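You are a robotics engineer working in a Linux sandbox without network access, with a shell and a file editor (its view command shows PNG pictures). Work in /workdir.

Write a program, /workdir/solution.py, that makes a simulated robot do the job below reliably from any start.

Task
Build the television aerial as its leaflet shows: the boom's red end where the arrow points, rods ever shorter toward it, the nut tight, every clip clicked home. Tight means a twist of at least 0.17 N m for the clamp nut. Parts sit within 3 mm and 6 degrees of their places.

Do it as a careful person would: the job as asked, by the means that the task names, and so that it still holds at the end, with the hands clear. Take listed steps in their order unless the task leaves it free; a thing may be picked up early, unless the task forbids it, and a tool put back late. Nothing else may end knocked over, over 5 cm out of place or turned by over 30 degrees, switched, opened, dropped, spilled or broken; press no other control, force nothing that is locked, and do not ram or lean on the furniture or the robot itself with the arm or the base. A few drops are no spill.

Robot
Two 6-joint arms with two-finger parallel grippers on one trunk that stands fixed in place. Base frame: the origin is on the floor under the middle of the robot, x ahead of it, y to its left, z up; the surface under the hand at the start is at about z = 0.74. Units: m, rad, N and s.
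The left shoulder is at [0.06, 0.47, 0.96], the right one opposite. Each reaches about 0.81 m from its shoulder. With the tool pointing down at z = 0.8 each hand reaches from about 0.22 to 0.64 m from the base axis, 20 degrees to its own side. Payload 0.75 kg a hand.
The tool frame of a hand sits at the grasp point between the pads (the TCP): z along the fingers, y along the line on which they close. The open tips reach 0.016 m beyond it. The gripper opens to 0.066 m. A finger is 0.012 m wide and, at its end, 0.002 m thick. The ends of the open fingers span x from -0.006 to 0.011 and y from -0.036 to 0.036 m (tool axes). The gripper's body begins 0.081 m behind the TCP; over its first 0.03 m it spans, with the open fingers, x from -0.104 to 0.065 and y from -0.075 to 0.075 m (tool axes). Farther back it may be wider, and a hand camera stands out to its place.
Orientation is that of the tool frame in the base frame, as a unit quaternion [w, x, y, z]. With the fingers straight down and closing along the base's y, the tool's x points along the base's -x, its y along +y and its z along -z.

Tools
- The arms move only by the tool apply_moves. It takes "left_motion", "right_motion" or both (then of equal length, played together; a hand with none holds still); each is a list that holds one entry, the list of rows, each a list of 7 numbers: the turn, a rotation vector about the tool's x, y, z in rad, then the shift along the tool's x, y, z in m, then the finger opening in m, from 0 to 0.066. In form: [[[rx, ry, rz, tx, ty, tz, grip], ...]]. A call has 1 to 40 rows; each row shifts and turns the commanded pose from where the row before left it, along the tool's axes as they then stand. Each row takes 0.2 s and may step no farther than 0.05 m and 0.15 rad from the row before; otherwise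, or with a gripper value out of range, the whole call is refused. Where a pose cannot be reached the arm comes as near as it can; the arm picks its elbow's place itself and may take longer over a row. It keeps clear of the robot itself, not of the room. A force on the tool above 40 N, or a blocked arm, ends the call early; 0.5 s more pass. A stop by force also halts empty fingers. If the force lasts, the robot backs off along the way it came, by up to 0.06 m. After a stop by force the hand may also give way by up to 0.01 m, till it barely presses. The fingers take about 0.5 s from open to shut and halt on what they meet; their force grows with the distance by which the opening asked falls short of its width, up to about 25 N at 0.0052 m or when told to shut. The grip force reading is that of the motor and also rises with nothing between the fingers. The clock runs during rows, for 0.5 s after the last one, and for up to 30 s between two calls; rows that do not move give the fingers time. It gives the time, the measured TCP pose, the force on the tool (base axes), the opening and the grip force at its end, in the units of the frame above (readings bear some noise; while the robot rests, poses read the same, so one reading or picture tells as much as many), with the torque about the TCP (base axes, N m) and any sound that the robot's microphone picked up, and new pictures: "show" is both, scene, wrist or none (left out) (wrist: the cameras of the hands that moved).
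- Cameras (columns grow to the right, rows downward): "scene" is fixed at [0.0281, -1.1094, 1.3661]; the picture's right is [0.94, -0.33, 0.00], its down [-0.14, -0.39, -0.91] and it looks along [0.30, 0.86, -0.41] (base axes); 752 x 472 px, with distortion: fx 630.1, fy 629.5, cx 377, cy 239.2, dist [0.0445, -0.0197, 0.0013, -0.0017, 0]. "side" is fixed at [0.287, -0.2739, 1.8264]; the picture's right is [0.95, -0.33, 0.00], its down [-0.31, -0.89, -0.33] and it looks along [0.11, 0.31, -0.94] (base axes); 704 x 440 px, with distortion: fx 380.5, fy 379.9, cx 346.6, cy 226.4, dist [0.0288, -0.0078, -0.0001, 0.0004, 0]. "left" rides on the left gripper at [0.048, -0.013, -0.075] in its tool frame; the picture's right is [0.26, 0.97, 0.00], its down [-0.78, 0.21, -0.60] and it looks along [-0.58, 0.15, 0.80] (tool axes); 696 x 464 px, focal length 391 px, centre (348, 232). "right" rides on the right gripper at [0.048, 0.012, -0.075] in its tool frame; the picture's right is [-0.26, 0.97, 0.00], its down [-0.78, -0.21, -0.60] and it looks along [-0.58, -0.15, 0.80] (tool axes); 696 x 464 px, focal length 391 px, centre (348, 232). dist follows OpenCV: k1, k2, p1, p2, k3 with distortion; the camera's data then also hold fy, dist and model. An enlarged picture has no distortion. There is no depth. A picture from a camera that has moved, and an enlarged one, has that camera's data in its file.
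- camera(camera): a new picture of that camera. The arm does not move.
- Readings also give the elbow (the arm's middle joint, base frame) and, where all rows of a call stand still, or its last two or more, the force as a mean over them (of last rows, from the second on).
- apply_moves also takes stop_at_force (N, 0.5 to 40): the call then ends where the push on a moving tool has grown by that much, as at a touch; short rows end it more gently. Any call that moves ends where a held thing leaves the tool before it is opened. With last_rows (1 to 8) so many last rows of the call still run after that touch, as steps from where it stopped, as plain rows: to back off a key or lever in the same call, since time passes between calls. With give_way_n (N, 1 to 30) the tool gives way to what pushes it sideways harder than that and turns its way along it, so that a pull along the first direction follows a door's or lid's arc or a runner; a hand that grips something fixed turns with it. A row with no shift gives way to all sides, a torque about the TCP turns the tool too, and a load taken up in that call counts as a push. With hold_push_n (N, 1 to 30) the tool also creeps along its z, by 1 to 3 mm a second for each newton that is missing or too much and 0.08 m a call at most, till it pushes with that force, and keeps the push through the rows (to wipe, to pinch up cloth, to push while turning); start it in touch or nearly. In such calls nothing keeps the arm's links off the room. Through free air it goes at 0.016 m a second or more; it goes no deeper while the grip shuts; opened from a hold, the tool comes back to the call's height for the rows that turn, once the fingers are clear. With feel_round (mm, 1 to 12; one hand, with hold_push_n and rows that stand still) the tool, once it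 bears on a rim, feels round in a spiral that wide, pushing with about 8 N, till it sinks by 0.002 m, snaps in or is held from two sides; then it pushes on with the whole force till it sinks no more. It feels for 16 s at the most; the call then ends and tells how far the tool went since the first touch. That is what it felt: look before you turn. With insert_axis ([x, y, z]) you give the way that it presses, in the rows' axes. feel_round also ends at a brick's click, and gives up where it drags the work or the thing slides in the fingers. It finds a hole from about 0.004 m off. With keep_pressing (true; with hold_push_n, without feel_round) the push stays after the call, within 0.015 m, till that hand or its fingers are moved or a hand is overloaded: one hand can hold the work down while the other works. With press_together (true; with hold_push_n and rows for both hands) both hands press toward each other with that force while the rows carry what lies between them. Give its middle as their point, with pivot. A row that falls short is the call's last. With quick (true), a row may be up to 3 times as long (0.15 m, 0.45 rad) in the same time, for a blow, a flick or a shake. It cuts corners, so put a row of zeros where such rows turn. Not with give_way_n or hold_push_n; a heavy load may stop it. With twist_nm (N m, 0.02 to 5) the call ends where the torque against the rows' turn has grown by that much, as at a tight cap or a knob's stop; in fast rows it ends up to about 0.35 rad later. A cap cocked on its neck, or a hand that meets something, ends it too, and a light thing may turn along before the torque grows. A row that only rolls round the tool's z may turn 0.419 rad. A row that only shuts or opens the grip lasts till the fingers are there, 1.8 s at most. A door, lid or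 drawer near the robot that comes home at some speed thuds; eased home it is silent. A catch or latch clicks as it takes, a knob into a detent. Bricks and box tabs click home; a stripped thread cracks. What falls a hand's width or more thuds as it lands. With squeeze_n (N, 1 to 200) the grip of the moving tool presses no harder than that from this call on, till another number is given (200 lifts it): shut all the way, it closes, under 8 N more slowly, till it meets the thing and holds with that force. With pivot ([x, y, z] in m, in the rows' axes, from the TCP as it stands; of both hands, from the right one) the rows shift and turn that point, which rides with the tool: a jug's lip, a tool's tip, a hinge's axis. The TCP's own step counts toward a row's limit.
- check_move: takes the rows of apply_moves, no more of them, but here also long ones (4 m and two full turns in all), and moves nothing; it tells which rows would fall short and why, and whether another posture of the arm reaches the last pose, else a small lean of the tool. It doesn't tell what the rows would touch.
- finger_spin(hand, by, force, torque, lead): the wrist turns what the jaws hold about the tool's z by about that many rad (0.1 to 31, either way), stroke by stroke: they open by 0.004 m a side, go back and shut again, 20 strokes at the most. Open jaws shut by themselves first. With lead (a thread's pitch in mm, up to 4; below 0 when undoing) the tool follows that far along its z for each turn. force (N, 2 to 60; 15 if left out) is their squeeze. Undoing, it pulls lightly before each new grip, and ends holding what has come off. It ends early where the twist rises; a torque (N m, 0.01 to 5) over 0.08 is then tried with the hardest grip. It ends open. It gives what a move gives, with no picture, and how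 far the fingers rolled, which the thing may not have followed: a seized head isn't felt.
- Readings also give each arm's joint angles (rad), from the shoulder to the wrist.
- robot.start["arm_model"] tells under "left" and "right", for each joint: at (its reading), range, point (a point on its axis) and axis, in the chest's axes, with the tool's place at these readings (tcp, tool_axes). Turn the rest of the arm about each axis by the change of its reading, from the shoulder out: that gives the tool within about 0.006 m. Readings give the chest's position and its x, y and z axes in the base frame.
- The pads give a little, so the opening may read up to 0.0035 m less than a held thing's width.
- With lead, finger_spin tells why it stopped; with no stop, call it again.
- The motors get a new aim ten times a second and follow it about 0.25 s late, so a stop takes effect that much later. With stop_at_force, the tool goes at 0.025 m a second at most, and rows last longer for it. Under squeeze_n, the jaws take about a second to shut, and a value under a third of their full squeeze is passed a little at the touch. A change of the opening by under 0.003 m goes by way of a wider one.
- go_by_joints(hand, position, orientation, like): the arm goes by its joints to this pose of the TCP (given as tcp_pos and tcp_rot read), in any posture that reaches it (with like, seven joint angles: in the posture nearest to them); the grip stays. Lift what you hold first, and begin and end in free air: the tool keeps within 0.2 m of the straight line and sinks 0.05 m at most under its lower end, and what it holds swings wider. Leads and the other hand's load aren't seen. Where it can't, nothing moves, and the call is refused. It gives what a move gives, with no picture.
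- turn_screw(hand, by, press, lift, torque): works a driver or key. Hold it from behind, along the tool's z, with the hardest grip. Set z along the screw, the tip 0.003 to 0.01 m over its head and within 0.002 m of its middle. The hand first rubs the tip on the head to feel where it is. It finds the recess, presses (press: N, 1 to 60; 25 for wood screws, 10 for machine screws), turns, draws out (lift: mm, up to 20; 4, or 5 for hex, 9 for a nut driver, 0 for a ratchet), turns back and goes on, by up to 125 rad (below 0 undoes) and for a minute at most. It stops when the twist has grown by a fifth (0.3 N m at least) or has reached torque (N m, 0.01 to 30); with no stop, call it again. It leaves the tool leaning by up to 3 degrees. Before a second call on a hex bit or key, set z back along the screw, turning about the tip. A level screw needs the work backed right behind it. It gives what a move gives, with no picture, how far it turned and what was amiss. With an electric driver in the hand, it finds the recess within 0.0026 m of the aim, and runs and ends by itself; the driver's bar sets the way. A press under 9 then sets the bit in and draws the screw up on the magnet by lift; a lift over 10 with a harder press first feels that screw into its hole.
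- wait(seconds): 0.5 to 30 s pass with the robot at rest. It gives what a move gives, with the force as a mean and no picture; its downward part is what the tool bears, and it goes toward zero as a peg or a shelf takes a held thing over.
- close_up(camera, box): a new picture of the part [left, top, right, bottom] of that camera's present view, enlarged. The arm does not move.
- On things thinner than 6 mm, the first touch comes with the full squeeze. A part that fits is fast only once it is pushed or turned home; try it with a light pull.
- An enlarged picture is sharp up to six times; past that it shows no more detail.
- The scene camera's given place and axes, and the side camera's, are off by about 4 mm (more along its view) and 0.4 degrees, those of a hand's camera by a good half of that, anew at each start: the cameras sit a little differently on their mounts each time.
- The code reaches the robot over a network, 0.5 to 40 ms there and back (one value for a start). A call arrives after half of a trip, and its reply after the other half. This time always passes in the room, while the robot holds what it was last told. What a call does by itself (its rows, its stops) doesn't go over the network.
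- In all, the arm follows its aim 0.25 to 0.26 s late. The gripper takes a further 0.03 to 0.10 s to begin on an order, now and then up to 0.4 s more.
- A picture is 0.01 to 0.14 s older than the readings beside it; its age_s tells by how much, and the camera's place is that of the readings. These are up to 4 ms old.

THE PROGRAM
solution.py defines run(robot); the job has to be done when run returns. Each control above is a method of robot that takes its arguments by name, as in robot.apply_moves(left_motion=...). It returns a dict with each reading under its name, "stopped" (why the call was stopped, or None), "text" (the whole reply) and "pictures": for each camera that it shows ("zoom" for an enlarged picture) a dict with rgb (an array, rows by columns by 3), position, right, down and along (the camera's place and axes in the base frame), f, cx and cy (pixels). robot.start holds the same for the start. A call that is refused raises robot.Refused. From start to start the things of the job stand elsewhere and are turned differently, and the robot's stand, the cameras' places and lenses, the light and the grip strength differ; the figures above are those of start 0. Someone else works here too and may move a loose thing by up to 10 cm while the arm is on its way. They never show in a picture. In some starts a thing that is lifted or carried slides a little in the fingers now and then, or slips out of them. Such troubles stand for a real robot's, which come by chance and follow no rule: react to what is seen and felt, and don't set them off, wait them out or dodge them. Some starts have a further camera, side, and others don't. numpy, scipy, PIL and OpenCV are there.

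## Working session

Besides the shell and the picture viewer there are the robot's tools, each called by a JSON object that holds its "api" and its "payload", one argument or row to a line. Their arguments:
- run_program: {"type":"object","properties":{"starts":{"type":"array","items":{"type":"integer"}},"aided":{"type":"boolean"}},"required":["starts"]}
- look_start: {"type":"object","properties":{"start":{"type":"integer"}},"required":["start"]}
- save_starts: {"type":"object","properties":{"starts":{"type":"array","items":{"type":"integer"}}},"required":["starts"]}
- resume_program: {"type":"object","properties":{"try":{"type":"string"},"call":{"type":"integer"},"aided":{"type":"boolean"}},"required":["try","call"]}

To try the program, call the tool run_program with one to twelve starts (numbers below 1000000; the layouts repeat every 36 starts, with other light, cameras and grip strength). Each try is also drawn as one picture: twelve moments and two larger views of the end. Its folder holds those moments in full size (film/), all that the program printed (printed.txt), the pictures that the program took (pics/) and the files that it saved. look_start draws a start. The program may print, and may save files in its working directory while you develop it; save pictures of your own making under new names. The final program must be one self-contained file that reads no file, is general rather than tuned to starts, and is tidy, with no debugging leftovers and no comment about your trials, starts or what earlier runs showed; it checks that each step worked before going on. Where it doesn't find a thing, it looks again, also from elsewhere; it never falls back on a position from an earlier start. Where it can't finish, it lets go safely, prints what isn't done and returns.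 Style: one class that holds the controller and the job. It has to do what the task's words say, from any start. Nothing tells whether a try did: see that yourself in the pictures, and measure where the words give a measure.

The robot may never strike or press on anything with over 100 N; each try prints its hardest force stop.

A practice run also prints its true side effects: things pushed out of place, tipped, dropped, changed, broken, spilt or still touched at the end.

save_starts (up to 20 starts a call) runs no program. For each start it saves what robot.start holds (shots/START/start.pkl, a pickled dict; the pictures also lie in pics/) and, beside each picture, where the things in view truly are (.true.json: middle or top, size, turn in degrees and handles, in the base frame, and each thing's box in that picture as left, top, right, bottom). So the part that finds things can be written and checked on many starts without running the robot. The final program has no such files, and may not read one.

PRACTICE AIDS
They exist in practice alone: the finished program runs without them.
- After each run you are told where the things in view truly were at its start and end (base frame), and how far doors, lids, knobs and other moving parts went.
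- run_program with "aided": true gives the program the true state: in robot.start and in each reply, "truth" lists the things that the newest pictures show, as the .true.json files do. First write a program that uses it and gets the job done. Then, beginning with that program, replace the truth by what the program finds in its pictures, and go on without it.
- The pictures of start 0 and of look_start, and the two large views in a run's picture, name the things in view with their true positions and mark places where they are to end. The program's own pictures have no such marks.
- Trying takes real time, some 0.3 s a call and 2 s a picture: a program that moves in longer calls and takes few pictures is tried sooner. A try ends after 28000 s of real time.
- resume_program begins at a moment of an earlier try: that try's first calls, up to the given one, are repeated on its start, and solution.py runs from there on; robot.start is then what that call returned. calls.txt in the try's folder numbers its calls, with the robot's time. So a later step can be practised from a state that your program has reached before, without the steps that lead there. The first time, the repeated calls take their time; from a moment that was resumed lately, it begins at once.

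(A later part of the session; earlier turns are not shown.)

```bash
cd /workdir && cat src/40_motion.py src/60_plan.py
```

```text
    # ------------------------------------------------------------ kinematics

    def read(self, reply):
        """Takes in the readings of a reply."""
        self.reply = reply
        for hand, arm in self.arms.items():
            joints = np.delete(reply[hand + "_joint angles"], 2) * JOINT_SIGNS[hand]
            miss = reply[hand + "_tcp_pos"] - arm.shoulder - chain(joints)[0][:3, 3]
            moves = jacobian(joints)[:3]
            arm.joints = joints + moves.T @ np.linalg.solve(moves @ moves.T + 0.2 * np.eye(3), miss)
            arm.width = reply[hand + "_width"]
            arm.tool = self.tool_pose(arm, arm.joints)
            if arm.held:
                self.put(arm.held, arm.tool @ arm.hold)
        for self.sound in re.findall(r"\b(?:snap|pop)", " ".join(re.findall("heard.*", reply["text"]))):
            arm = min(self.arms.values(), key=lambda arm: arm.tool[2, 3])
            if self.sound == "snap":
                self.clicks = min(self.clicks + 1, len(self.clips()) + bool(arm.held and arm.held.fitting is None))
            else:
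                self.clicks, self.loose_place = self.clicks - 1, arm.tool[:3, 3]

    @staticmethod
    def joint_error(joints, calibration):
        return calibration[:6] + np.r_[0, calibration[12:], 0] * gravity_load(joints)

    def tool_pose(self, arm, joints, calibration=None):
        """Where the tool truly is at these joint readings."""
        calibration = arm.calibration if calibration is None else calibration
        return shifted(chain(joints + self.joint_error(joints, calibration))[0], arm.shoulder)

    @staticmethod
    def camera_mount(arm, calibration=None):
        return nudged(np.eye(4), (arm.calibration if calibration is None else calibration)[6:12]) @ arm.mount

    @staticmethod
    def within_reach(arm, tool):
        """The pose, drawn level toward the shoulder as far as the arm needs."""
        wrist = tool[:3, 3] - tool[:3, 2] * WRIST - arm.shoulder
        excess = max(np.hypot(*wrist[:2]) - np.sqrt(REACH ** 2 - wrist[2] ** 2), 0)
        return shifted(tool, -excess * unit(wrist * [1, 1, 0]))

    def joints_for(self, arm, tool):
        """The joint readings at which the tool truly has this pose, or comes nearest to it."""
        joints = solve_joints(self.within_reach(arm, tool)[:3, 3] - arm.shoulder, tool[:3, :3])
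        joints -= self.joint_error(joints - arm.calibration[:6], arm.calibration)
        return np.clip(wrap(joints), JOINT_LOW, JOINT_HIGH)

    # ---------------------------------------------------------------- motion

    def trace(self, arm, goals, pace=0.042):
        """Joint angles, one set a row, along straight lines through the goal poses."""
        path = [arm.joints]
        for goal in goals:
            first, last = path[-1], self.joints_for(arm, goal)
            origin, end = self.tool_pose(arm, first), self.tool_pose(arm, last)
            shift = end[:3, 3] - origin[:3, 3]
            between = [chain(first + share * (last - first))[0] for share in np.linspace(0, 1, 5)]
            angle = sum(np.linalg.norm(difference(a, b)[3:]) for a, b in zip(between, between[1:]))
            count = int(np.ceil(max(np.linalg.norm(shift) / pace, angle / min(0.135, 5 * pace), 1)))
            shares = list(np.arange(1, count + 1) / count)
            if goal is goals[-1] and max(np.linalg.norm(shift), angle / 5) / count > 0.012:
                shares.insert(-1, 1 - 0.2 / count)
            for share in shares:
                blend = first + share * (last - first)
                joints = self.joints_for(arm, frame(origin[:3, 3] + share * shift, self.tool_pose(arm, blend)[:3, :3]))
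                joints[5] = np.clip(blend[5] + wrap(joints[5] - blend[5]), JOINT_LOW[5], JOINT_HIGH[5])
                path.append(joints)
        return path[1:]

    @staticmethod
    def rows_for(arm, path, rest):
        """Rows that lead each motor's aim by its dead band; the last goal, its lead, and each joint's last stroke.

        To rest, the aims end in the middle of the dead band, where the joints do not creep."""
        joints, slack = arm.joints, arm.slack
        pose, strokes, aims, rows = chain(joints + slack)[0], np.zeros(6), [], []
        for goal in path:
            change = np.where(np.abs(goal - joints) > 0.0004, goal - joints, 0)
            strokes = np.where(change * strokes < 0, 0, strokes) + change
            slack = np.where(change == 0, slack, np.where(change < 0, *dead_band(goal)))
            if not aims and np.abs(slack - arm.slack).max() > 0.008:
                aims.append(joints + slack)
            joints = joints + change
            aims.append(joints + slack)
        if rest:
            slack = dead_band(joints).mean(0)
            aims += [aims[-1], aims[-1], joints + slack]
        for aim in aims:
            step, pose = inverse(pose) @ chain(aim)[0], chain(aim)[0]
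            rotation, shift = turn_vector(step), step[:3, 3]
            count = int(max(np.linalg.norm(shift) / 0.0495, np.linalg.norm(rotation) / 0.149)) + 1
            for index in range(count):
                local = turn(rotation * index / count).T @ shift / count
                rows.append([*map(float, rotation / count), *map(float, local), float(arm.opening)])
        return rows, joints, slack, strokes

    def follow(self, paths, touching=False, rest=False, show="none", **options):
        """Plays a joint path for each hand given."""
        plans = {hand: self.rows_for(self.arms[hand], path, rest) for hand, path in paths.items()}
        length = max(len(plan[0]) for plan in plans.values())
        for first in range(0, length, 40):
            motions = {}
            for hand, (rows, *_) in plans.items():
                still = [[0.0] * 6 + [float(self.arms[hand].opening)]] * (length - len(rows))
                motions[hand + "_motion"] = [(rows + still)[first:first + 40]]
            self.read(self.robot.apply_moves(**motions, show=show if first + 40 >= length else "none", **options))
            if self.reply["stopped"]:
                break
        for hand, (_, goal, lead, strokes) in plans.items():
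            arm = self.arms[hand]
            band, short = dead_band(arm.joints), goal - arm.joints
            arm.slack, arm.parked = lead + short, False
            if self.reply["stopped"]:
                arm.slack = band.mean(0)
            elif not touching:
                has_moved = (strokes != 0) & (np.abs(strokes) - short * np.sign(strokes) > 0.001)
                arm.slack = np.where(has_moved, lead + np.clip(0.7 * short, -0.005, 0.005),
                                     np.clip(arm.slack, band[0] - 0.005, band[1] + 0.005))
        if self.reply["stopped"] and "twist_nm" not in options:
            raise RuntimeError(f"the arm was stopped: {self.reply['stopped']}")

    def move(self, arm, *goals, opening=None, pace=0.042, **options):
        if opening is not None:
            arm.opening = min(opening, OPEN)
        self.follow({arm.hand: self.trace(arm, goals, pace)}, **options)

    def set_opening(self, arm, opening, rows=1, **options):
        arm.opening = min(opening, OPEN)
        self.follow({arm.hand: [arm.joints] * rows}, touching=True, **options)

    def relax(self, arm):
        """Stops pressing on whatever the tool touches."""
        self.follow({arm.hand: [arm.joints]}, touching=True, rest=True)

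    def settle(self, arm, goal, tolerance=0.0012, tries=4):
        """Goes gently to a pose close by, again where the arm's scatter leaves it too far off."""
        miss = np.zeros(3)
        for _ in range(tries):
            self.move(arm, shifted(goal, np.clip(0.4 * miss, -MM, MM)), pace=0.008, rest=True)
            self.say('   settle', difference(goal, arm.tool) * 1e3)  #DEV
            miss = (goal - arm.tool)[:3, 3]
            if np.abs(miss).max() < tolerance:
                return

    # ------------------------------------------------- what is where, and room

    def put(self, part, pose):
        """Notes where a part is, and with it all that is fitted to it."""
        part.pose = pose
        for other in self.parts.values():
            if other.base == part.name and other.fitting is not None:
                self.put(other, pose @ other.fitting)

    def family(self, part):
        """A part and all that is fitted to it."""
        return [part] + [member for other in self.parts.values()
                         if other.base == part.name and other.fitting is not None for member in self.family(other)]

    def whole_shape(self, part):
        family = self.family(part)
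        if len(family) == 1:
            return part.shape
        return shape_of(*[moved(piece, inverse(part.pose) @ member.pose) for member in family for piece in member.pieces])

    def bodies(self, *without):
        """The shape and pose of each thing that has been found, but for these. What serves as floor may be grazed."""
        names = [part.name for part in without]
        floors = [*self.fixtures, *["foot"] * (names == ["washer"])]
        return [(thing.shape, shifted(thing.pose, -Z * GRAZE * (thing.name in floors)))
                for thing in (*self.parts.values(), *self.fixtures.values())
                if thing.pose is not None and thing.name not in names]

    def top(self, *without):
        """The height of the highest thing on the bench, but for these."""
        return max([self.table + 0.09] + [apply(pose, shape.skin)[:, 2].max() for shape, pose in self.bodies(*without)])

    def relief(self, bodies):
        """The height of these bodies over each cell of the bench."""
        heights = np.zeros(BENCH.shape[:2], np.float32)
        solids = [apply(pose, corners) for shape, pose in bodies for corners in shape.corners]
        for corners in sorted(solids, key=lambda corners: corners[:, 2].max()):
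            outline = cv2.convexHull(np.int32(np.column_stack(cells_of(corners)[::-1])))
            cv2.fillConvexPoly(heights, outline, max(corners[:, 2].max() - self.table, MM))
        return heights

    def floors(self, points, margin):
        """The least and the greatest height of the floor within a margin of each point."""
        floor = self.relief([(fixture.shape, fixture.pose) for fixture in self.fixtures.values()])
        return -widened(-floor, margin)[cells_of(points)], widened(floor, margin)[cells_of(points)]

    def home(self, part, site):
        """The pose of a part in the finished aerial, with the foot at a site."""
        if part.base is None:
            return site
        return self.home(self.parts[part.base], site) @ (part.seat if part.fitting is None else part.fitting)

    def seats(self, part, site):
        """All the poses at which a part is home."""
        return np.array([self.home(part, site) @ frame(axes=turn(Z * angle)) for angle in part.turns])

    def hand_gap(self, tool, opening, bodies):
        """The least distance of the hand from these bodies, up to a limit."""
        hand, gap = [*self.fingers(tool, opening), (PALM, tool)], 0.012
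        for shape, pose in hand:
            for body in bodies:
                apart = np.linalg.norm(apply(pose, shape.centre) - apply(body[1], body[0].centre))
                if apart < shape.radius + body[0].radius:
                    gap = gap_between((shape, pose), body, gap)
        return gap

    def way_in(self, tool, opening, bodies):
        """The least distance of the hand from these bodies and from the bench, as it comes in to a pose."""
        fingers, palm = lowest_of_hand(tool, opening)
        gap = min(fingers + GRAZE - self.table, palm - self.table)
        for back, width in ((0, opening), (0.012, opening), (0.03, opening), (HOVER, OPEN)):
            if gap > 0:
                gap = min(gap, self.hand_gap(tool @ frame(-Z * back), width, bodies))
        return gap

    # -------------------------------------------------------------- planning

    def strain(self, poses, grips):
        """How awkward it is to hold a part at each pose with each grip; infinite where that cannot be done."""
        arms, tools = list(self.arms.values()), poses[..., None, :, :] @ grips.tool
        positions = tools[..., :3, 3] - np.array([arm.shoulder for arm in arms])[grips.hand]
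        spare = REACH - np.linalg.norm(positions - tools[..., :3, 2] * WRIST + 0.03 * Z, axis=-1)
        lean, costs = np.pi - tilt(tools), np.full(tools.shape[:-2], np.inf)
        chosen = np.nonzero((spare > 0.008) & (lean < 1.25))
        if len(chosen[0]):
            zeros = np.array([arm.calibration[:6] for arm in arms])[grips.hand[chosen[-1]]]
            joints = wrap(solve_joints(positions[chosen], tools[chosen][:, :3, :3]) - zeros)
            room = np.minimum(joints - JOINT_LOW, JOINT_HIGH - joints).min(1)
            fingers, palm = lowest_of_hand(tools[chosen], grips.width[chosen[-1]] + 0.006)
            cost = (lean[chosen] / 0.45) ** 2 + 2 * np.exp(-spare[chosen] / 0.02) + 3 * np.exp(-np.abs(room) / 0.07)
            clear = (np.minimum(fingers + GRAZE, palm) > self.table) & clears_trunk(tools[chosen])
            costs[chosen] = np.where(clear & (room > 0.04), cost, np.inf)
        return costs

    @staticmethod
    def cheap_grips(grips, costs, count=None):
        """The cheapest of these grips that have a finite cost, with that cost."""
        order = np.argsort(costs)[:count]
        return pick(Record(**{**vars(grips), "cost": costs}), order[np.isfinite(costs[order])])

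    def pickups(self, part):
        """The grips with which the arms can reach a part where it is. Those that have failed cost more."""
        grips = part.grips
        costs = grips.cost + self.strain(part.pose, grips)
        for grip in part.spoiled:
            costs += 1.5 * (grips.hand == grip.hand) * (np.abs(grips.tool - grip.tool).max((1, 2)) < 0.3)
        return self.cheap_grips(grips, costs)

    @staticmethod
    def crowding(gap):
        return 3 * np.exp(-gap / 0.002) if gap > 0 else np.inf

    def best_opening(self, tool, width, others):
        """What the lack of room costs the hand around a thing of this width, and the opening that suits best."""
        return min((self.crowding(self.way_in(tool, width + spare, others)) + cost, width + spare)
                   for spare, cost in ((0.018, 0), (0.012, 0.3), (0.007, 1)))

    def approach(self, part, grip, others):
        """What the lack of room costs when a part is gripped where it is, and the best opening to come in with."""
        tool, own = part.pose @ grip.tool, [(member.shape, member.pose) for member in self.family(part)]
        if min(self.hand_gap(tool, grip.width + 0.004, own),
               self.hand_gap(tool, grip.width - 0.002, others) + 0.001) < 0:
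            return np.inf, OPEN
        cost, opening = self.best_opening(tool, grip.width, others)
        gap = self.hand_gap(tool, OPEN, [(SURROUNDINGS, frame([0, self.station, self.table]))])
        return cost + 300 * max(0.01 - gap, 0), opening

    def cheapest(self, part, grips, goals, costs, further=None):
        """The best grip and goal for which the hand is clear at both ends, given their other costs, if any.

        What a goal costs beyond that may be told by a function of its number."""
        others, best, openings, beyond = self.bodies(*self.family(part)), None, {}, set()
        for count in range(300 if costs.size else 0):
            row, column = np.unravel_index(costs.argmin(), costs.shape)
            if costs[row, column] + 0.3 + 0.02 * count + 0.05 * len(beyond) ** 2 >= (best.cost if best else np.inf):
                break
            grip = pick(grips, column)
            if column not in openings:
                cost, openings[column] = self.approach(part, grip, others)
                costs[:, column] += cost
                continue
            cost = self.crowding(self.way_in(goals[row] @ grip.tool, grip.width + 0.006, others))
            if further and row not in beyond and cost < np.inf:
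                beyond.add(row)
                more = further(row)
                costs[np.linalg.norm(goals[:, :3, 3] - goals[row, :3, 3], axis=1) < 0.03] += 0.2 * np.clip(more, 0, 10)
                costs[row] += more
            cost, costs[row, column] = cost + costs[row, column], np.inf
            if cost < (best.cost if best else np.inf):
                best = Record(cost=cost, arm=self.arms[HANDS[grip.hand]], grip=grip, opening=openings[column],
                              goal=goals[row], rest=None, number=row)
        return best

    def plan(self, part, seats):
        """The best way to take a part straight to one of its seats, if any."""
        grips = self.pickups(part)
        grips = pick(grips, grips.seats)
        return self.cheapest(part, grips, seats, grips.cost + 2 * self.strain(seats, grips))

    def plan_in_place(self, part):
        """The best way to grip a part where it is, if any."""
        grips = self.pickups(part)
        return self.cheapest(part, grips, part.pose[None], grips.cost[None].copy())

    @staticmethod
    def standing(part, axes, tip=np.zeros(3)):
        """The pose of a part that stands at the origin with these axes, or is tipped from there over an edge."""
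        points = part.shape.skin @ axes.T
        edge = points[(points @ turn(tip)[2]).argmin()]
        return frame(edge * [1, 1, 0] - turn(tip) @ edge, turn(tip) @ axes)

    def places(self, part, rest, keep_out):
        """Free spots with a level floor for a part at rest, and a cost for how hemmed in each is."""
        points = apply(rest, part.shape.skin[::len(part.shape.skin) // 150 + 1])
        if part.name == "boom":
            spots = self.fixtures["cradle"].pose @ spread_over([0], np.arange(-3, 4) * 0.025, (-np.pi / 2, np.pi / 2))
            spots[:, 2, 3] += FLOORS[-1]
        else:
            spots = self.fixtures["cradle"].pose @ spread_over(
                np.arange(-3, 14) * 0.025, np.arange(-18, 19) * 0.025, np.radians(np.arange(0, 360, 30)))
            (low, high), base = self.floors(apply_each(spots, points), 0.01), points[:, 2] < 0.003
            level = high[:, base].max(1)
            spots[:, 2, 3] += level
            spots = spots[(low[:, base].min(1) > level - MM) & ((high - points[:, 2]).max(1) < level + MM)]
        taken = self.relief(self.bodies(*self.family(part), *self.fixtures.values()))
        if keep_out:
            taken, spots = taken + keep_out.floor, spots[~keep_out.air[cells_of(spots[:, :3, 3])]]
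        taken += (BENCH[..., 0] < 0.25) | (BENCH[..., 0] > 0.635) | (np.abs(BENCH[..., 1] - self.station) > 0.46)
        room = cv2.distanceTransform(np.uint8(taken == 0), cv2.DIST_L2, 5) * CELL
        gaps = room[cells_of(apply_each(spots, points))].min(1)
        spots, gaps = spots[gaps > 0.008], gaps[gaps > 0.008]
        return spots, 2 * np.exp(-gaps / 0.012) + 2 * np.exp(-room[cells_of(spots[:, :3, 3])] / 0.025)

    def prospects(self, part, poses, seats, bodies):
        """A hopeful guess at what it costs to bring a part from each of these poses to its seat."""
        grips = pick(part.grips, part.grips.seats)
        costs = grips.cost + 2 * self.strain(seats, grips)
        for column in np.argsort(costs.min(0))[:80]:
            tool, width = seats[costs[:, column].argmin()] @ grips.tool[column], grips.width[column]
            costs[:, column] += self.crowding(self.way_in(tool, width + 0.006, bodies)) - 100
        grips = self.cheap_grips(grips, np.where(costs.min(0) < 0, costs.min(0) + 100, np.inf), 24)
        direct = (grips.cost + self.strain(poses, grips)).min(1, initial=np.inf)
        return np.minimum(direct, self.detour(poses, seats))

    @staticmethod
    def detour(poses, seats):
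        """A guess at the cost of a part that will have to be set down once more on its way."""
        return 22 + 10 * tilt(poses) + 30 * np.linalg.norm(poses[..., :2, 3] - seats[0, :2, 3], axis=-1)

    @contextmanager
    def supposing(self, poses):
        """Lets the planning see the parts at these poses."""
        actual = {name: self.parts[name].pose for name in poses}
        for name, pose in poses.items():
            self.parts[name].pose = pose
        yield
        for name, pose in actual.items():
            self.parts[name].pose = pose

    def outlook(self, part, seats):
        """What it costs to bring a part to its seat, straight or by way of another place."""
        plan, cost = self.plan(part, seats), self.detour(part.pose, seats)
        if plan:
            return min(plan.cost, cost)
        plan = self.plan_in_place(part)
        return cost + plan.cost if plan else np.inf

    def stage(self, part, seats, keep_out=None):
        """The best way to set a part down where it can be taken to its seat from, if any.

        It can be kept out of cells on the floor and in the air, and be placed with a view to the future."""
        grips, plans = self.pickups(part), []
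        lying = turn(lean_of(part.pose)) @ part.pose[:3, :3]
        future = keep_out.future if keep_out else {}
        others = [] if keep_out else self.bodies(*self.family(part))

        def further(row):
            with self.supposing({**future, part.name: rests[row]}):
                return self.outlook(part, seats) - hopes[row]

        for axes in (np.eye(3), lying)[:1 + (lying[2, 2] < 0.5)]:
            rest = self.standing(part, axes)
            spots, crowded = self.places(part, rest, keep_out)
            if not len(spots):
                continue
            rests = spots @ rest
            hopes = self.prospects(part, rests, seats, others)
            for tip in [np.zeros(3), *(part.tips if axes[2, 2] > lying[2, 2] + 0.5 else ())]:
                held = self.standing(part, axes, tip)
                lean = np.pi - tilt(held @ grips.tool)
                fingers, palm = lowest_of_hand(held @ grips.tool, grips.width + 0.006)
                usable = (lean < 1.25) & (np.minimum(fingers + GRAZE, palm) > self.table - spots[:, 2, 3].max())
                some = pick(grips, np.argsort(np.where(usable, grips.cost + (lean / 0.45) ** 2, np.inf))[:min(usable.sum(), 60)])
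                costs = some.cost + self.strain(spots @ held, some) + (hopes + crowded + 50 * tip @ tip)[:, None]
                if costs.min(initial=np.inf) < min([plan.cost for plan in plans], default=np.inf):
                    plan = self.cheapest(part, some, spots @ held, costs, further)
                    if plan:
                        plan.rest = rests[plan.number]
                        plans.append(plan)
        return min(plans, key=lambda plan: plan.cost, default=None)

    def level(self, part):
        """Makes a part's height agree with the floor that it lies on."""
        points = apply(part.pose, part.shape.skin)
        most, least = (points[:, 2] - self.table - self.floors(points, 0.004)).min(1)
        excess = np.clip(0, least, most)
        self.put(part, shifted(part.pose, -Z * excess * (abs(excess) < 0.009)))

    def make_room(self, part):
        """A loose part that hems this one in, and the plan that moves it away."""
        site, around = self.parts["foot"].pose, widened(self.relief([(part.shape, part.pose)]), 0.05)
        gaps = {other.name: gap_between((part.shape, part.pose), (other.shape, other.pose), 0.05)
                for other in self.loose_parts() if other is not part}
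        for other in (self.parts[name] for name in sorted(gaps, key=gaps.get) if gaps[name] < 0.05):
            self.level(other)
            plan = self.stage(other, self.seats(other, site), self.keep_out(other, site, around))
            if plan:
                return other, plan
        part.lost = True
        raise RuntimeError(f"no arm can get at the {part.name}")

    def route(self, part):
        """The next step toward a part's seat, as the part to move and its plan.

        It goes straight there if that is easy enough, else to a better place on the bench."""
        self.level(part)
        seats = self.seats(part, self.parts["foot"].pose)
        direct = self.plan(part, seats)
        if direct and direct.cost < 12 + 4 * part.shifts:
            return part, direct
        staged = self.stage(part, seats)
        if direct and not (staged and staged.cost + 6 < direct.cost):
            return part, direct
        return (part, staged) if staged else self.make_room(part)
```

```bash
cd /workdir && cat src/70_handle.py
```

```text
    # -------------------------------------------------------------- handling

    def travel(self, arm, goal, opening=None, via=(), pace=0.042, **options):
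        """Goes up over everything, across, and down to the goal."""
        for other in self.arms.values():
            if other is not arm and not other.parked:
                self.park(other)
        self.cross(arm, goal, opening, via, pace, **options)

    def cross(self, arm, goal, opening=None, via=(), pace=0.042, **options):
        carried = self.family(arm.held) if arm.held else []
        points = np.vstack([np.zeros(3), *[apply(inverse(arm.tool) @ part.pose, part.shape.skin) for part in carried]])
        last = self.joints_for(arm, goal)
        tools = np.array([self.tool_pose(arm, joints) for joints in np.linspace(arm.joints, last, 9)])
        lowest = np.min([*lowest_of_hand(tools, OPEN), apply_each(tools, points)[..., 2].min(1)], 0)
        height = self.top(*carried) + (tools[:, 2, 3] - lowest).max() + 0.03
        goals = [shifted(pose, Z * max(height - pose[2, 3], 0)) for pose in (arm.tool, *via, goal)]
        self.move(arm, *goals, goal, opening=opening, pace=pace, **options)

    def carry(self, arm, goal):
        """Carries the held part to a pose. The boom is swung round over the middle of the bench."""
        tool, via = goal @ inverse(arm.hold), []
        if arm.held.name == "boom" and abs(wrap(heading(goal @ inverse(arm.held.pose)))) > 0.6:
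            via = [shifted(pose, X * (0.42 - pose[0, 3])) for pose in (arm.tool, tool)]
        self.travel(arm, tool, via=via, pace=0.03)

    def park(self, arm):
        self.cross(arm, frame([0.3, arm.side * 0.5, 1.02], DOWN))
        arm.parked = True

    def latest_view(self, arm):
        picture = self.reply["pictures"].get(arm.hand)
        return self.view_of(arm, picture) if picture else self.photograph(arm)

    def track(self, part, views, spread=0.003):
        """Measures a part anew, with all that is fitted to it, as it lies in the last of the views."""
        distance = np.linalg.norm(views[-1].camera[:3, 3] - part.pose[:3, 3])
        reach, lean = int(np.clip(2 * spread * views[-1].f / distance, 6, 24)), lean_of(part.pose)
        level = np.linalg.norm(lean) < 0.06
        weight = self.lying_weight(part, part.pose, [spread, spread, 0.002], 0.004 if level else 0.03, 0.06)
        found = self.fit(self.whole_shape(part), nudged(part.pose, np.r_[0, 0, 0, lean * level]), views, weight,
                         self.bodies(*self.family(part)), (reach, (reach + 3) // 2, 4, 3))
        self.note('track', part, found, difference(found.seen[-1], part.pose))  #DEV
        if found.met[-1] < 0.8 * part.landmark.score * (found.shown[-1] + 8):
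            part.lost = True
            raise RuntimeError(f"the {part.name} is not where it was")
        self.put(part, found.seen[-1])

    def measure_hold(self, arm, view):
        """Measures how the held part sits in the fingers: as it was gripped, unless it has plainly slid."""
        part, pad = arm.held, view.tool @ frame(arm.grip.pad)
        if arm.width < arm.grip.width - 0.005:
            raise RuntimeError(f"the {part.name} has slipped out of the fingers")

        def fit_from(pose, spread):
            weight = weight_at(weight_of([spread, 0.0004, spread], [0.01, 35 * spread, 0.01]), pad, pose)
            return self.fit(part.shape, pose, [view], weight, self.bodies(part), (12, 7, 4, 3), VIEW_SLACK / 10)

        found, slid = fit_from(view.tool @ arm.anchor, 0.0006), [fit_from(part.pose, 0.0016)]
        if max(found.score, slid[0].score) < max(part.landmark.score, 0.8 * arm.clarity):
            self.note('poor hold', part, found, np.zeros(1))  #DEV
            slid += [fit_from(pad @ frame((x, 0, z), turn(Y * angle)) @ inverse(pad) @ part.pose, 0.0016)
                     for x in (-0.004, 0, 0.004) for z in (0, 0.004) for angle in (-0.25, 0, 0.25)]
        best = max(slid, key=lambda found: found.score)
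        if best.score > 1.12 * found.score:
            self.say('   slid', part.name, found.score, best.score)  #DEV
            found, arm.anchor = best, inverse(view.tool) @ best.pose
        self.note('hold', part, found, difference(inverse(view.tool) @ found.pose, arm.hold))  #DEV
        if found.score < 0.7 * part.landmark.score:
            raise RuntimeError(f"the {part.name} is not in the fingers as it should be")
        arm.hold, arm.clarity = inverse(view.tool) @ found.pose, found.score
        self.put(part, found.pose)

    def grasp(self, part, plan):
        """Looks at a part from close by and grips it."""
        arm, grip = plan.arm, plan.grip
        self.travel(arm, part.pose @ grip.tool @ frame(-Z * HOVER), OPEN, show="wrist")
        views = [self.latest_view(arm)]
        self.track(part, views, 0.005)
        self.move(arm, part.pose @ grip.tool @ frame(-Z * 0.025), opening=plan.opening, pace=0.02, show="wrist")
        views.append(self.latest_view(arm))
        self.track(part, views, 0.002)
        part.spoiled.append(grip)
        self.settle(arm, part.pose @ grip.tool)
        self.set_opening(arm, 0, 2)
        self.say('gripped', part.name, arm.width * 1e3, grip.width * 1e3, self.reply[arm.hand + '_finger_force'])  #DEV
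        if not -0.004 < arm.width - grip.width < 0.003:
            self.release(arm, max(plan.opening, arm.width + 0.008))
            part.lost = True
            raise RuntimeError(f"the fingers did not close on the {part.name}")
        off = difference(inverse(arm.tool) @ part.pose @ grip.tool @ frame(grip.pad), frame(grip.pad))
        self.say('   off', off * 1e3)  #DEV
        arm.hold = nudged(frame(grip.pad), off * [1, 0, 1, 0, 1, 0]) @ inverse(grip.tool @ frame(grip.pad))
        arm.held, arm.grip, arm.anchor, arm.clarity = part, grip, arm.hold, 0.0
        if part.pose[2, 3] < self.table + 0.045 and part.fitting is None:
            part.source = part.pose

    def take(self, part, plan):
        arm = plan.arm
        self.grasp(part, plan)
        self.move(arm, shifted(arm.tool, 0.04 * Z), pace=0.015, show="wrist")
        self.measure_hold(arm, self.latest_view(arm))

    def release(self, arm, opening=None, push=0):
        """Opens the fingers and draws them back. A clip is let go under a light push, lest it be pulled out."""
        opening = opening or self.best_opening(arm.tool, arm.width + 0.001, self.bodies(*self.family(arm.held)))[1]
        if push:
            self.bear(arm, arm.tool, push, rows=1)
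        else:
            self.relax(arm)
        arm.held, tool = None, arm.tool
        self.set_opening(arm, opening)
        self.move(arm, tool @ frame(-Z * 0.03), pace=0.015)

    def step_back(self, arm):
        """Draws the open hand back until it has a good view of where it has been."""
        self.move(arm, arm.tool @ frame(-Z * 0.04), opening=OPEN, show="wrist")
        return self.latest_view(arm)

    def set_down(self, arm, goal, rest):
        """Carries the held part to a pose on the bench, lets go, and looks whether it has come to rest as meant."""
        part = arm.held
        self.carry(arm, shifted(goal, 0.02 * Z))
        self.move(arm, shifted(goal, 0.008 * Z) @ inverse(arm.hold), pace=0.008, show="wrist")
        self.measure_hold(arm, self.latest_view(arm))
        self.move(arm, shifted(goal, -0.0025 * Z) @ inverse(arm.hold), pace=0.004, touching=True)
        self.put(part, shifted(rest, (part.pose - goal)[:3, 3] * [1, 1, 0]))
        resting = part.pose
        self.release(arm)
        self.put(part, resting)
        self.track(part, [self.step_back(arm)], 0.005)

    def slide(self, foot, plan):
        """Draws the foot over the bench, bearing some of its weight."""
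        arm = plan.arm
        self.grasp(foot, plan)
        path = [pose @ inverse(arm.hold) for pose in glide(foot.pose, plan.goal[None])[0]]
        self.move(arm, *[shifted(tool, 0.008 * Z) for tool in path], pace=0.008)
        self.say('slid', difference(path[-1], arm.tool) * 1e3)  #DEV
        self.move(arm, nudged(path[-1], difference(path[-1], arm.tool) * [1, 1, 0, 0, 0, 1]), pace=0.004)
        self.say('slid', difference(path[-1], arm.tool) * 1e3)  #DEV
        self.leave_foot(arm)

    def leave_foot(self, arm):
        foot = arm.held
        self.release(arm)
        self.put(foot, frame([*foot.pose[:2, 3], foot.source[2, 3]], turn(Z * heading(foot.pose))))
        self.track(foot, [self.step_back(arm)], 0.005)

    # --------------------------------------------------------------- seating

    def sight(self, arm, fitting, views):
        """Looks how far the held part is from its seat, in the seat's axes."""
        part, view = arm.held, self.latest_view(arm)
        self.measure_hold(arm, view)
        self.track(self.parts["foot"], [*views[-1:], view], 0.002 if views else 0.004)
        views.append(view)
        miss = difference(inverse(self.parts[part.base].pose @ fitting) @ part.pose, np.eye(4))
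        self.say('sight', part.name, miss * 1e3)  #DEV
        return miss

    def over_seat(self, arm, fitting, height):
        """The tool pose that has the held part at a height over its seat."""
        return self.parts[arm.held.base].pose @ fitting @ frame(Z * height) @ inverse(arm.hold)

    def steer(self, arm, fitting, views):
        """Lets the held part down to hang over its seat, by sight. It only sinks, as the joints have play."""
        for height in arm.held.entry + np.array([0.01, 0.0075, 0.005]):
            self.move(arm, self.over_seat(arm, fitting, height), pace=0.008)
            miss = self.sight(arm, fitting, views)
            if np.hypot(*miss[:2]) < 0.0016 and np.linalg.norm(miss[3:]) < 0.03:
                return
        if np.hypot(*miss[:2]) > 0.005 or np.linalg.norm(miss[3:]) > 0.1:
            raise RuntimeError(f"the {arm.held.name} cannot be brought over its seat")

    def bear(self, arm, goal, force, rows=3):
        """Aims at a pose, and beyond it by what each joint gives under a downward push on the held part.

        Even a joint that is to stay is aimed afresh, which ends any push to the side."""
        joints = self.joints_for(arm, goal)
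        moves = jacobian(joints)
        push = -Z * force
        give = (push @ moves[:3] + np.cross(goal[:3, :3] @ arm.hold[:3, 3], push) @ moves[3:]) / STIFFNESS
        change = joints + give - arm.joints
        change = np.where(np.abs(change) < 0.0005, 0.0005 * np.sign(arm.slack), change)
        self.follow({arm.hand: [arm.joints + change * (row + 1) / rows for row in range(rows)]}, touching=True)

    def pushes(self, part):
        """Ever harder pushes on a part, short of tipping the foot."""
        lever = np.linalg.norm((part.pose - self.parts["foot"].pose)[:2, 3])
        return np.arange(2, min(part.push, TIPPING / max(lever, MM)) + 0.5, 2)

    def insert(self, arm, fitting, views, strays):
        """Lowers the held part into its seat and presses it home; says whether it got there.

        The aim allows for how far earlier landings strayed."""
        part = arm.held
        height = max(part.entry - (0.009 if part.push else 0.0045), 0.0005)
        self.steer(arm, fitting, views)
        bias = sum(strays, np.zeros(3)) / (len(strays) + 0.7)
        self.move(arm, self.over_seat(arm, fitting @ frame(-bias), height), pace=0.002, touching=True)
        if self.sound == "snap":
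            return True
        goal, miss = self.over_seat(arm, fitting, 0), self.sight(arm, fitting, views)
        strays.append(np.clip(miss[:3] + bias, -0.002, 0.002) * [1, 1, 0])
        has_entered = miss[2] < part.entry - 0.0025
        if np.hypot(*miss[:2]) > (0.003 if has_entered else 0.0013 if part.push else 0):
            return False
        if not part.push:
            self.move(arm, self.over_seat(arm, fitting, 0.005), pace=0.002, touching=True)
            return self.sight(arm, fitting, views)[2] < part.entry - 0.005
        if height > 0.001 and has_entered:
            self.move(arm, goal, pace=0.003, touching=True)
        for force in self.pushes(part):
            if self.sound != "snap":
                self.bear(arm, goal, force)
            if self.sound == "snap":
                return True
            miss = self.sight(arm, fitting, views)
            if miss[2] > part.entry - 0.0025 or (not part.clicks and miss[2] < 0.0015):
                break
        return not part.clicks and np.abs(miss[:3]).max() < 0.003

    def sits_home(self, part, views):
        """Whether the views show a part in its seat."""
        self.track(self.parts["foot"], views)
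        found = self.fit(part.shape, part.pose, views, weight_of(0.002, 0.03), self.bodies(part))
        miss = difference(inverse(part.pose) @ found.pose, np.eye(4))
        self.note('check', part, found, miss)  #DEV
        return (found.score > 0.75 * part.landmark.score and np.abs(miss[:3]).max() < 0.003
                and np.hypot(*miss[3:5]) < 0.09)

    def seat(self, part, plan):
        """Takes a part to its seat, and lets go of it only when it is in. A clip that has not snapped is noted."""
        arm, base, views, strays = plan.arm, self.parts[part.base], [], []
        fitting = inverse(base.pose) @ plan.goal
        self.take(part, plan)
        self.carry(arm, shifted(plan.goal, Z * (part.entry + 0.025)))
        self.sight(arm, fitting, views)
        self.sound = None
        while not self.insert(arm, fitting, views, strays):
            if len(strays) > 1 and np.linalg.norm((base.pose @ fitting - part.pose)[:3, 3]) < 0.003:
                self.loose_place = arm.tool[:3, 3]
                self.say('rests', part.name)  #DEV
                break
            self.move(arm, self.over_seat(arm, fitting, part.entry + 0.02), pace=0.008)
            if len(strays) == TRIES:
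                raise RuntimeError(f"the {part.name} does not go home")
        part.fitting = fitting
        self.release(arm, push=2 * part.clicks)
        self.put(base, base.pose)
        if not self.sits_home(part, [self.step_back(arm)]) and not (part.clicks and self.sound == "snap"):
            part.lost = True
            raise RuntimeError(f"the {part.name} does not sit in its place")

    def clips(self):
        return [part for part in self.parts.values() if part.clicks and part.fitting is not None]

    def press_clips(self):
        """Presses the clips home, from where one was left loose, until that one has snapped.

        If none does, the likeliest is to be taken out and fitted afresh."""
        clips = sorted(self.clips(), key=lambda part: np.linalg.norm(part.pose[:3, 3] + 0.02 * Z - self.loose_place))
        for part in [clips[0], *clips]:
            plan = self.plan_in_place(part) if self.clicks < len(clips) else None
            if plan:
                self.say('press', part.name, self.clicks, len(self.clips()))  #DEV
                self.grasp(part, plan)
                goal = plan.arm.tool
                for force in self.pushes(part):
                    if self.clicks < len(clips):
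                        self.bear(plan.arm, goal, force)
                self.release(plan.arm, push=2)
                self.track(self.parts["foot"], [self.step_back(plan.arm)])
        if self.clicks < len(clips):
            clips[0].fitting = None

    # ------------------------------------------------------- turning the nut

    def roll(self, arm, angle, **options):
        """Turns the hand about its own axis; gives the torque about that."""
        path = np.linspace(arm.joints, arm.joints + np.eye(6)[5] * angle, int(angle / 0.145) + 2)
        self.follow({arm.hand: path[1:]}, touching=True, **options)
        return -np.dot(self.reply[arm.hand + "_wrist_torque"], arm.tool[:3, 2])

    def over_nut(self, arm, roll):
        """The upright tool pose that grips the nut, with the wrist rolled to this angle."""
        joints = self.joints_for(arm, self.parts["nut"].pose @ frame(Z * (0.0075 + FINGER_END), DOWN))
        return self.tool_pose(arm, np.r_[joints[:5], roll])

    def tighten(self):
        """Screws the nut down, stroke by stroke, and then tightens it in small steps."""
        nut, foot, snug = self.parts["nut"], self.parts["foot"], False
        arm = min(self.arms.values(), key=lambda arm: np.linalg.norm(arm.shoulder - nut.pose[:3, 3]))
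        self.travel(arm, self.over_nut(arm, -STROKE / 2) @ frame(-Z * 0.03), 0.034, show="wrist")
        for _ in range(18):
            self.track(foot, [self.latest_view(arm)])
            self.settle(arm, self.over_nut(arm, -STROKE / 2))
            self.set_opening(arm, 0, 2)
            if not 0.016 < arm.width < 0.024:
                raise RuntimeError("the fingers did not close on the nut")
            begun = arm.joints[5]
            self.bear(arm, arm.tool, 4 if snug else 2)
            if snug:
                torques, snug = [], False
                while not self.tight and len(torques) < 24:
                    torques.append(self.roll(arm, 0.04))
                    self.tight = np.count_nonzero(np.greater(torques, TIGHT)) >= 4
                self.say('torques', np.array(torques) * 100)  #DEV
            else:
                torque = self.roll(arm, STROKE, twist_nm=0.12)
                snug = bool(self.reply["stopped"]) or torque > 0.15
                self.say('stroke', arm.joints[5] - begun, torque, snug, arm.width * 1e3)  #DEV
            height = max(nut.fitting[2, 3] - PITCH * (arm.joints[5] - begun) / (2 * np.pi), nut.seat[2, 3] - THREAD)
            nut.fitting = frame(Z * height)
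            self.relax(arm)
            self.set_opening(arm, 0.034)
            if self.tight:
                self.move(arm, arm.tool @ frame(-Z * 0.03), pace=0.015)
                nut.fitting = shifted(nut.seat, -THREAD * Z)
                nut.lost = not self.sits_home(nut, [self.step_back(arm)])
                return
            self.move(arm, self.over_nut(arm, -STROKE / 2) @ frame(-Z * 0.004), show="wrist")
        raise RuntimeError("the nut does not get tight")
```

```bash
cd /workdir && cat src/65_foot.py src/80_job.py src/55_fit.py
```

```text
    # ------------------------------------------------------- placing the foot

    def foot_gaps(self, poses, thing):
        """How far the foot's plate is from a thing, at each of these level poses."""
        points = apply(thing.pose, thing.shape.skin[::len(thing.shape.skin) // 200 + 1])
        places = poses[..., 0, 3] + 1j * poses[..., 1, 3]
        local = np.complex64(points[:, 0] + 1j * points[:, 1] - places[..., None])
        local *= np.exp(-1j * heading(poses))[..., None]
        length, width, _ = self.parts["foot"].shape.high
        return np.maximum(np.abs(local.real) - length, np.abs(local.imag) - width).min(-1)

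    def in_the_way(self, paths, thing, margin):
        """Whether the foot closes in on a thing along each of these paths."""
        gaps = self.foot_gaps(paths, thing)
        return gaps.min(-1) < np.minimum(margin, gaps[..., 0] - 0.002)

    def site_costs(self, poses, margin):
        """How poor a site to build at each pose of the foot is.

        The arrow points left, and the foot is as far left as the right hand still gets over knob and nut."""
        spans = np.linalg.norm((poses @ self.parts["knob"].seat)[:, :2, 3] - self.arms["right"].shoulder[:2], axis=1)
        costs = ((np.maximum(spans - 0.55, 0) / 0.015) ** 2 + (wrap(heading(poses) - 1.53) / 0.15) ** 2
                 - 30 * poses[:, 1, 3] + 20 * poses[:, 0, 3])
        for fixture in self.fixtures.values():
            costs += 1000 * np.maximum(margin - self.foot_gaps(poses, fixture), 0)
        return costs

    def sites(self):
        """The good sites to build at, the best first, and their costs."""
        poses = spread_over(np.arange(0.39, 0.54, 0.005), np.arange(-0.16, 0.02, 0.01), np.radians((80, 85, 90, 95)))
        poses[:, 2, 3] = self.table
        costs = self.site_costs(poses, 0.014)
        order = np.argsort(costs)[:(costs < costs.min() + 1.2).sum()]
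        return poses[order], costs[order]

    def next_leg(self, sites, site_costs, stuck):
        """The best slide of the foot to one of the sites, or to where that is easier from, if any."""
        foot = self.parts["foot"]
        goals = spread_over(np.arange(0.42, 0.57, 0.02), np.arange(-0.15, 0.16, 0.03) + self.station / 2,
                            [*np.radians(np.arange(0, 360, 15)), heading(foot.pose)])
        yaws = np.abs(wrap(heading(goals) - heading(sites[0])))
        spun = np.stack([goals @ frame(axes=turn(Z * angle)) for angle in np.radians(range(0, 180, 30))], 1)
        hemmed = np.any([self.foot_gaps(spun, fixture).min(1) < 0.008 for fixture in self.fixtures.values()], 0)
        distances = np.linalg.norm(goals[:, :2, 3] - sites[0, :2, 3], axis=1)
        costs = np.r_[site_costs - site_costs[0], 14 + 8 * yaws + 40 * distances + 10 * hemmed * (yaws > 0.3)]
        goals = np.concatenate([sites, goals])
        goals[:, 2, 3] = foot.pose[2, 3]
        for thing in (*self.fixtures.values(), *stuck):
            clear = ~self.in_the_way(glide(foot.pose, goals), thing, 0.008)
            goals, costs = goals[clear], costs[clear]
        paths = glide(foot.pose, goals)
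        costs[np.abs(goals - foot.pose).max((1, 2)) < 0.03] += 10
        for part in self.loose_parts():
            costs += 2 * self.in_the_way(paths, part, 0.01)
        grips = self.pickups(foot)
        return self.cheapest(foot, grips, goals, grips.cost + self.strain(paths[:, 1:], grips).max(1) + costs[:, None])

    def loose_parts(self):
        """The parts that lie on the bench, the largest first."""
        parts = [part for part in self.parts.values() if part.base and part.pose is not None and part.fitting is None]
        return sorted(parts, key=lambda part: -part.shape.radius)

    def keep_out(self, part, site, swept):
        """Where a part should not lie: in the foot's way, or under what will have been built when its turn comes."""
        earlier = list(self.parts.values())[:list(self.parts).index(part.name)]
        future = {other.name: self.home(other, site) for other in earlier}
        built = self.relief([(other.shape, future[other.name]) for other in earlier])
        room = cv2.distanceTransform(np.uint8(built == 0), cv2.DIST_L2, 5) * CELL
        return Record(floor=widened(swept, 0.008), air=room < 0.035, room=room, future=future)

    def gets_hemmed_in(self, part, keep_out):
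        """Whether what is built before it will make a part hard to get at."""
        room = keep_out.room[cells_of(part.pose[:3, 3])]
        if not 0.025 < room < 0.08:
            return room < 0.08
        with self.supposing(keep_out.future):
            plan = self.plan_in_place(part)
        return not plan or plan.cost > 3

    def foot_step(self):
        """The next step in bringing the foot to a site and clearing that: a part and its plan, or none when done."""
        foot, (sites, costs), stuck = self.parts["foot"], self.sites(), []
        begun = self.parts["boom"].fitting is not None
        there = self.site_costs(foot.pose[None], 0.0)[0] < costs[0] + (6 if begun else 2.5)
        while True:
            leg = None if there else self.next_leg(sites, costs, stuck)
            if not (leg or there or begun):
                raise RuntimeError("the foot cannot be drawn to where the arms can build on it")
            path = glide(foot.pose, (leg.goal if leg else foot.pose)[None])[0]
            site = sites[0] if leg and self.site_costs(path[-1:], 0.0)[0] > costs[0] + 2.5 else path[-1]
            swept = self.relief([(foot.shape, pose) for pose in (*path, *glide(path[-1], site[None])[0])])
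            for part in self.loose_parts():
                self.level(part)
                blocks, keep_out = leg and self.in_the_way(path, part, 0.01), self.keep_out(part, site, swept)
                needs_cradle = part.name == "boom" and tilt(part.pose) > 0.8
                if blocks or needs_cradle or self.gets_hemmed_in(part, keep_out):
                    plan = part.shifts < 2 + 2 * bool(blocks) and self.stage(part, self.seats(part, site), keep_out)
                    if plan:
                        return part, plan
                    if blocks:
                        stuck.append(part)
                        break
            else:
                return (foot, leg) if leg else None

    # --------------------------------------------------------------- the job

    def let_go(self):
        """Puts back whatever is still held, and opens the hands."""
        for arm in self.arms.values():
            part = arm.held
            if part and arm.width < arm.grip.width - 0.005:
                arm.held, part.lost = None, True
            elif part and part.base is None:
                self.leave_foot(arm)
            elif part and part.fitting is not None:
                self.release(arm, push=2)
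            elif part:
                self.move(arm, shifted(arm.tool, 0.03 * Z), pace=0.008)
                self.carry(arm, shifted(part.source, 0.02 * Z))
                self.move(arm, shifted(part.source, -0.001 * Z) @ inverse(arm.hold), pace=0.004, touching=True)
                self.release(arm)
                self.put(part, part.source)
                self.track(part, [self.step_back(arm)], 0.005)
            if arm.opening < 0.001:
                self.release(arm, arm.width + 0.02)

    def shift(self, part, plan):
        """Moves a part to another place on the bench."""
        self.say('shift', part.name, plan.arm.hand, plan.cost, plan.goal[:3, 3] * 1e3, heading(plan.goal) * 57.3)  #DEV
        if part.base is None:
            self.slide(part, plan)
        else:
            self.take(part, plan)
            self.set_down(plan.arm, plan.goal, plan.rest)
        part.spoiled.clear()
        part.shifts += 1

    def install(self, part):
        """Takes a part to its seat, or one step toward it."""
        if part.pose is None:
            self.search(part)
        mover, plan = self.route(part)
        if plan.rest is None:
            self.say('seat', part.name, plan.arm.hand, plan.cost, (plan.goal @ plan.grip.tool)[:3, 2] * 100)  #DEV
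            self.seat(part, plan)
        else:
            self.shift(mover, plan)

    def undone(self):
        """What is left to do, in the order of the leaflet: for each item, its words and the means to it."""
        items = [("putting the foot in place", self.set_foot)] * (not self.sited)
        items += [("pressing home a loose clip", self.press_clips)] * (self.clicks < len(self.clips()))
        for part in self.parts.values():
            if part.base and (part.fitting is None or part.lost):
                items.append((f"fitting the {part.name}", partial(self.install, part)))
            if part.name == "nut" and not self.tight:
                items.append(("tightening the nut", self.tighten))
        return items

    def set_foot(self):
        """One step toward having the foot at a clear site."""
        step = self.foot_step()
        self.sited = step is None
        if step:
            self.shift(*step)

    def advance(self):
        """Puts right what the last step left amiss, and takes the next one."""
        self.let_go()
        for part in self.parts.values():
            if part.lost:
                self.search(part)
        self.clicks = min(self.clicks, len(self.clips()))
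        for _, step in self.undone()[:1]:
            step()

    def attempt(self, step, tries):
        """Tries a step until it goes through without trouble; says whether it did."""
        for _ in range(tries):
            try:
                step()
                self.save()  #DEV
                return True
            except (RuntimeError, self.robot.Refused) as trouble:
                print("Trouble:", trouble)
                self.say('TROUBLE', trouble)  #DEV
                self.save()  #DEV
        return False

    def withdraw(self):
        self.let_go()
        for arm in self.arms.values():
            self.park(arm)

    def build(self):
        """Does the whole job, and says what could not be done."""
        if self.attempt(self.look_over, 2):
            while self.undone() and self.reply["time_s"] < TIME_ALLOWED:
                if not self.attempt(self.advance, TRIES):
                    break
        self.attempt(self.withdraw, 3)
        undone = [words for words, _ in self.undone()]
        print("Not done: " + ", ".join(undone) if undone else "The aerial is built.")

    # -------------------------------------------------- fitting shapes to views

    def outline(self, shape, pose, view, spacing):
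        """Points on the edges of a shape that face the camera, so many pixels apart."""
        towards = apply(inverse(pose), view.camera[:3, 3]) - (shape.start + shape.end) / 2
        first, second = (shape.first * towards).sum(1) > 0, (shape.second * towards).sum(1) > 0
        rim = first != second
        shown = np.flatnonzero(rim | (first & second & ~shape.smooth))
        along, towards, corner = (shape.end - shape.start)[shown], towards[shown], shape.corner[shown]
        across = np.cross(along, towards) / (towards ** 2).sum(1, keepdims=True)
        lengths = np.linalg.norm(across, axis=1) * view.f
        ends = np.cumsum(lengths)
        marks = np.arange(spacing / 2, ends[-1], spacing)
        index = np.searchsorted(ends, marks)
        across = unit(across) * np.where((across * corner).sum(1, keepdims=True) < 0, -1, 1)
        bulge = np.where(rim[shown, None], across, unit(corner)) - corner
        edge, share = shown[index], (ends[index] - marks) / lengths[index]
        points = shape.start[edge] + share[:, None] * along[index] + shape.rounding[edge] * bulge[index]
        world = apply(pose, points)
        pixels = self.project(view, world)
        normals = unit((across[index] @ pose[:3, :3].T @ view.camera[:3, :3])[:, :2])
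        inside = np.all((pixels > 4) & (pixels < view.size - 5), axis=1)
        inside &= np.linalg.norm(world - view.camera[:3, 3], axis=1) > 0.045
        return pick(Record(edge=edge, share=share, points=points, world=world, pixels=pixels, normals=normals,
                           rim=rim[edge], flat=shape.flat[edge], paint=shape.paint[edge]), inside)

    def fingers(self, tool, width):
        """The shape and pose of both fingers."""
        return [(shape, tool @ frame(Y * side * width / 2)) for side, shape in FINGERS.items()]

    @staticmethod
    def hidden(view, points, bodies):
        """Which points these shapes, at their poses, hide from the camera."""
        eye, result = view.camera[:3, 3], np.zeros(len(points), bool)
        rays = unit(points - eye)
        for shape, pose in bodies:
            close = ~result & (np.linalg.norm(np.cross(rays, apply(pose, shape.centre) - eye), axis=1) < shape.radius)
            if close.any():
                back = inverse(pose)
                result[close] = hides(shape, apply(back, points[close]), apply(back, eye))
        return result

    def free_mask(self, view):
        """The part of a picture that the fingers leave free."""
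        if "free" not in view.cache:
            mask = np.full(view.size[::-1], 255, np.uint8)
            for shape, pose in self.fingers(view.tool, view.width):
                for corners in shape.corners:
                    hull = cv2.convexHull(np.int32(self.project(view, apply(pose, corners))))
                    cv2.fillConvexPoly(mask, hull, 0)
            view.cache["free"] = mask
        return view.cache["free"]

    def gain(self, view):
        """The factors that rid a picture of its colour cast and bring it to a standard exposure."""
        if "gain" not in view.cache:
            pixels = view.rgb[::4, ::4][self.free_mask(view)[::4, ::4] > 0] / view.arm.cast
            view.cache["gain"] = np.float32(np.clip(160 / np.percentile(pixels.mean(1), 70), 0.7, 1.3) / view.arm.cast)
        return view.cache["gain"]

    def colours(self, view):
        return view.rgb * self.gain(view)

    def find_edges(self, view, outline, reach):
        """Across each point of an outline: where the picture has edges, and how well each suits."""
        steps = np.arange(-reach - 4, reach + 5)
        along = outline.normals[:, ::-1] * [1.3, -1.3]
        grid = np.float32(outline.pixels[:, None] + outline.normals[:, None] * steps[:, None])
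        strips = [cv2.remap(view.rgb, grid + np.float32(along * side)[:, None], None, cv2.INTER_LINEAR,
                            borderMode=cv2.BORDER_REPLICATE) * self.gain(view) for side in (-1, 0, 1)]
        profile = sum(strips) / 3
        slope = np.sqrt(((profile[:, 2:] - profile[:, :-2]) ** 2).mean(2))
        skew = np.sqrt(((strips[2] - strips[0])[:, 4:-4] ** 2).mean(2))
        before, middle, after = slope[:, 2:-4], slope[:, 3:-3], slope[:, 4:-2]
        offsets = steps[4:-4] + (after - before) / np.maximum(2 * (2 * middle - before - after), 1e-3)
        contrast = np.maximum(middle - np.minimum(slope[:, :-6], slope[:, 6:]) - 0.5 * skew, 0) ** 2
        merit = contrast / (contrast + 0.5 * profile[:, 4:-4].mean(2) + 4) * ((middle > before) & (middle >= after))
        like = likeness(profile, outline.paint[:, None])
        inner, outer = like[:, 2:-6], like[:, 6:-2]
        suits = np.where(outline.rim[:, None], inner, np.where(
            outline.flat[:, None], np.maximum(inner, outer), np.minimum(inner, outer)))
        return np.clip(offsets, -reach - 1, reach + 1), merit * suits

    def pixel_slopes(self, view, outline, origin):
        """How far each outline point moves across its edge as the pose is nudged."""
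        local = (outline.world - view.camera[:3, 3]) @ view.camera[:3, :3]
        depth = -(outline.normals * local[:, :2]).sum(1) / local[:, 2]
        push = (np.c_[outline.normals, depth] * view.f / local[:, 2:]) @ view.camera[:3, :3].T
        return np.c_[push, np.cross(outline.world - origin, push)]

    def visible_outline(self, shape, pose, view, around, spacing=4):
        outline = self.outline(shape, pose, view, spacing)
        return pick(outline, ~self.hidden(view, outline.world, [(shape, pose), *around, *view.blockers]))

    def fit(self, shape, pose, views, weight, around=(), reaches=(9, 5, 3), slack=VIEW_SLACK):
        """The pose at which a shape's edges best meet those in the views; the weight is that of the first pose.

        Each view may differ from the common pose by its slack, and show the shape a little swollen by glare."""
        prior, own, slack = pose, np.zeros((len(views), 7)), np.r_[slack, GLARE] ** 2
        for reach in reaches:
            evidence = []
            for index, view in enumerate(views):
                outline = self.visible_outline(shape, nudged(pose, own[index, :6]), view, around, max(reach * 0.6, 3))
                if len(outline.edge) > 2:
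                    slopes = np.c_[self.pixel_slopes(view, outline, pose[:3, 3]), outline.rim]
                    offsets, merit = self.find_edges(view, outline, reach)
                    evidence.append((index, outline, slopes, offsets + slopes[:, :6] @ own[index, :6, None], merit))
            step, total = np.zeros(7), weight
            for share in (0.7, 0.55, 0.4, 0.3, 0.25):
                width, total, pull, each = max(share * reach, 0.8), weight, weight @ difference(prior, pose), []
                for index, outline, slopes, offsets, merit in evidence:
                    votes = merit * np.exp(-0.5 * ((offsets - (slopes @ (step + own[index]))[:, None]) / width) ** 2)
                    weighted = slopes.T * PAINT_TRUST[outline.paint] / (votes.sum(1) + 0.15) / (0.8 + width) ** 2
                    stiffness, force = weighted * votes.sum(1) @ slopes, weighted @ (votes * offsets).sum(1)
                    soften = np.linalg.inv(np.eye(7) + stiffness * slack)
                    each.append((index, soften @ stiffness, soften @ force))
                    total, pull = total + each[-1][1][:6, :6], pull + each[-1][2][:6]
                step[:6] = np.linalg.solve(total, pull)
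                for index, stiffness, force in each:
                    own[index] = slack * (force - stiffness @ step)
            pose = nudged(pose, step[:6])
        met, shown = np.zeros((2, len(views)))
        for index, outline, slopes, offsets, merit in evidence:
            best = (merit * np.exp(-0.5 * (offsets - (slopes @ (step + own[index]))[:, None]) ** 2)).max(1)
            worth = np.where(outline.rim | outline.flat, 1, 0.4) * np.sqrt(PAINT_TRUST[outline.paint])
            met[index], shown[index] = best @ worth, worth.sum()
        return Record(pose=pose, weight=total, seen=[nudged(pose, step[:6]) for step in own], met=met, shown=shown,
                      score=met.sum() / (shown.sum() + 8))
```

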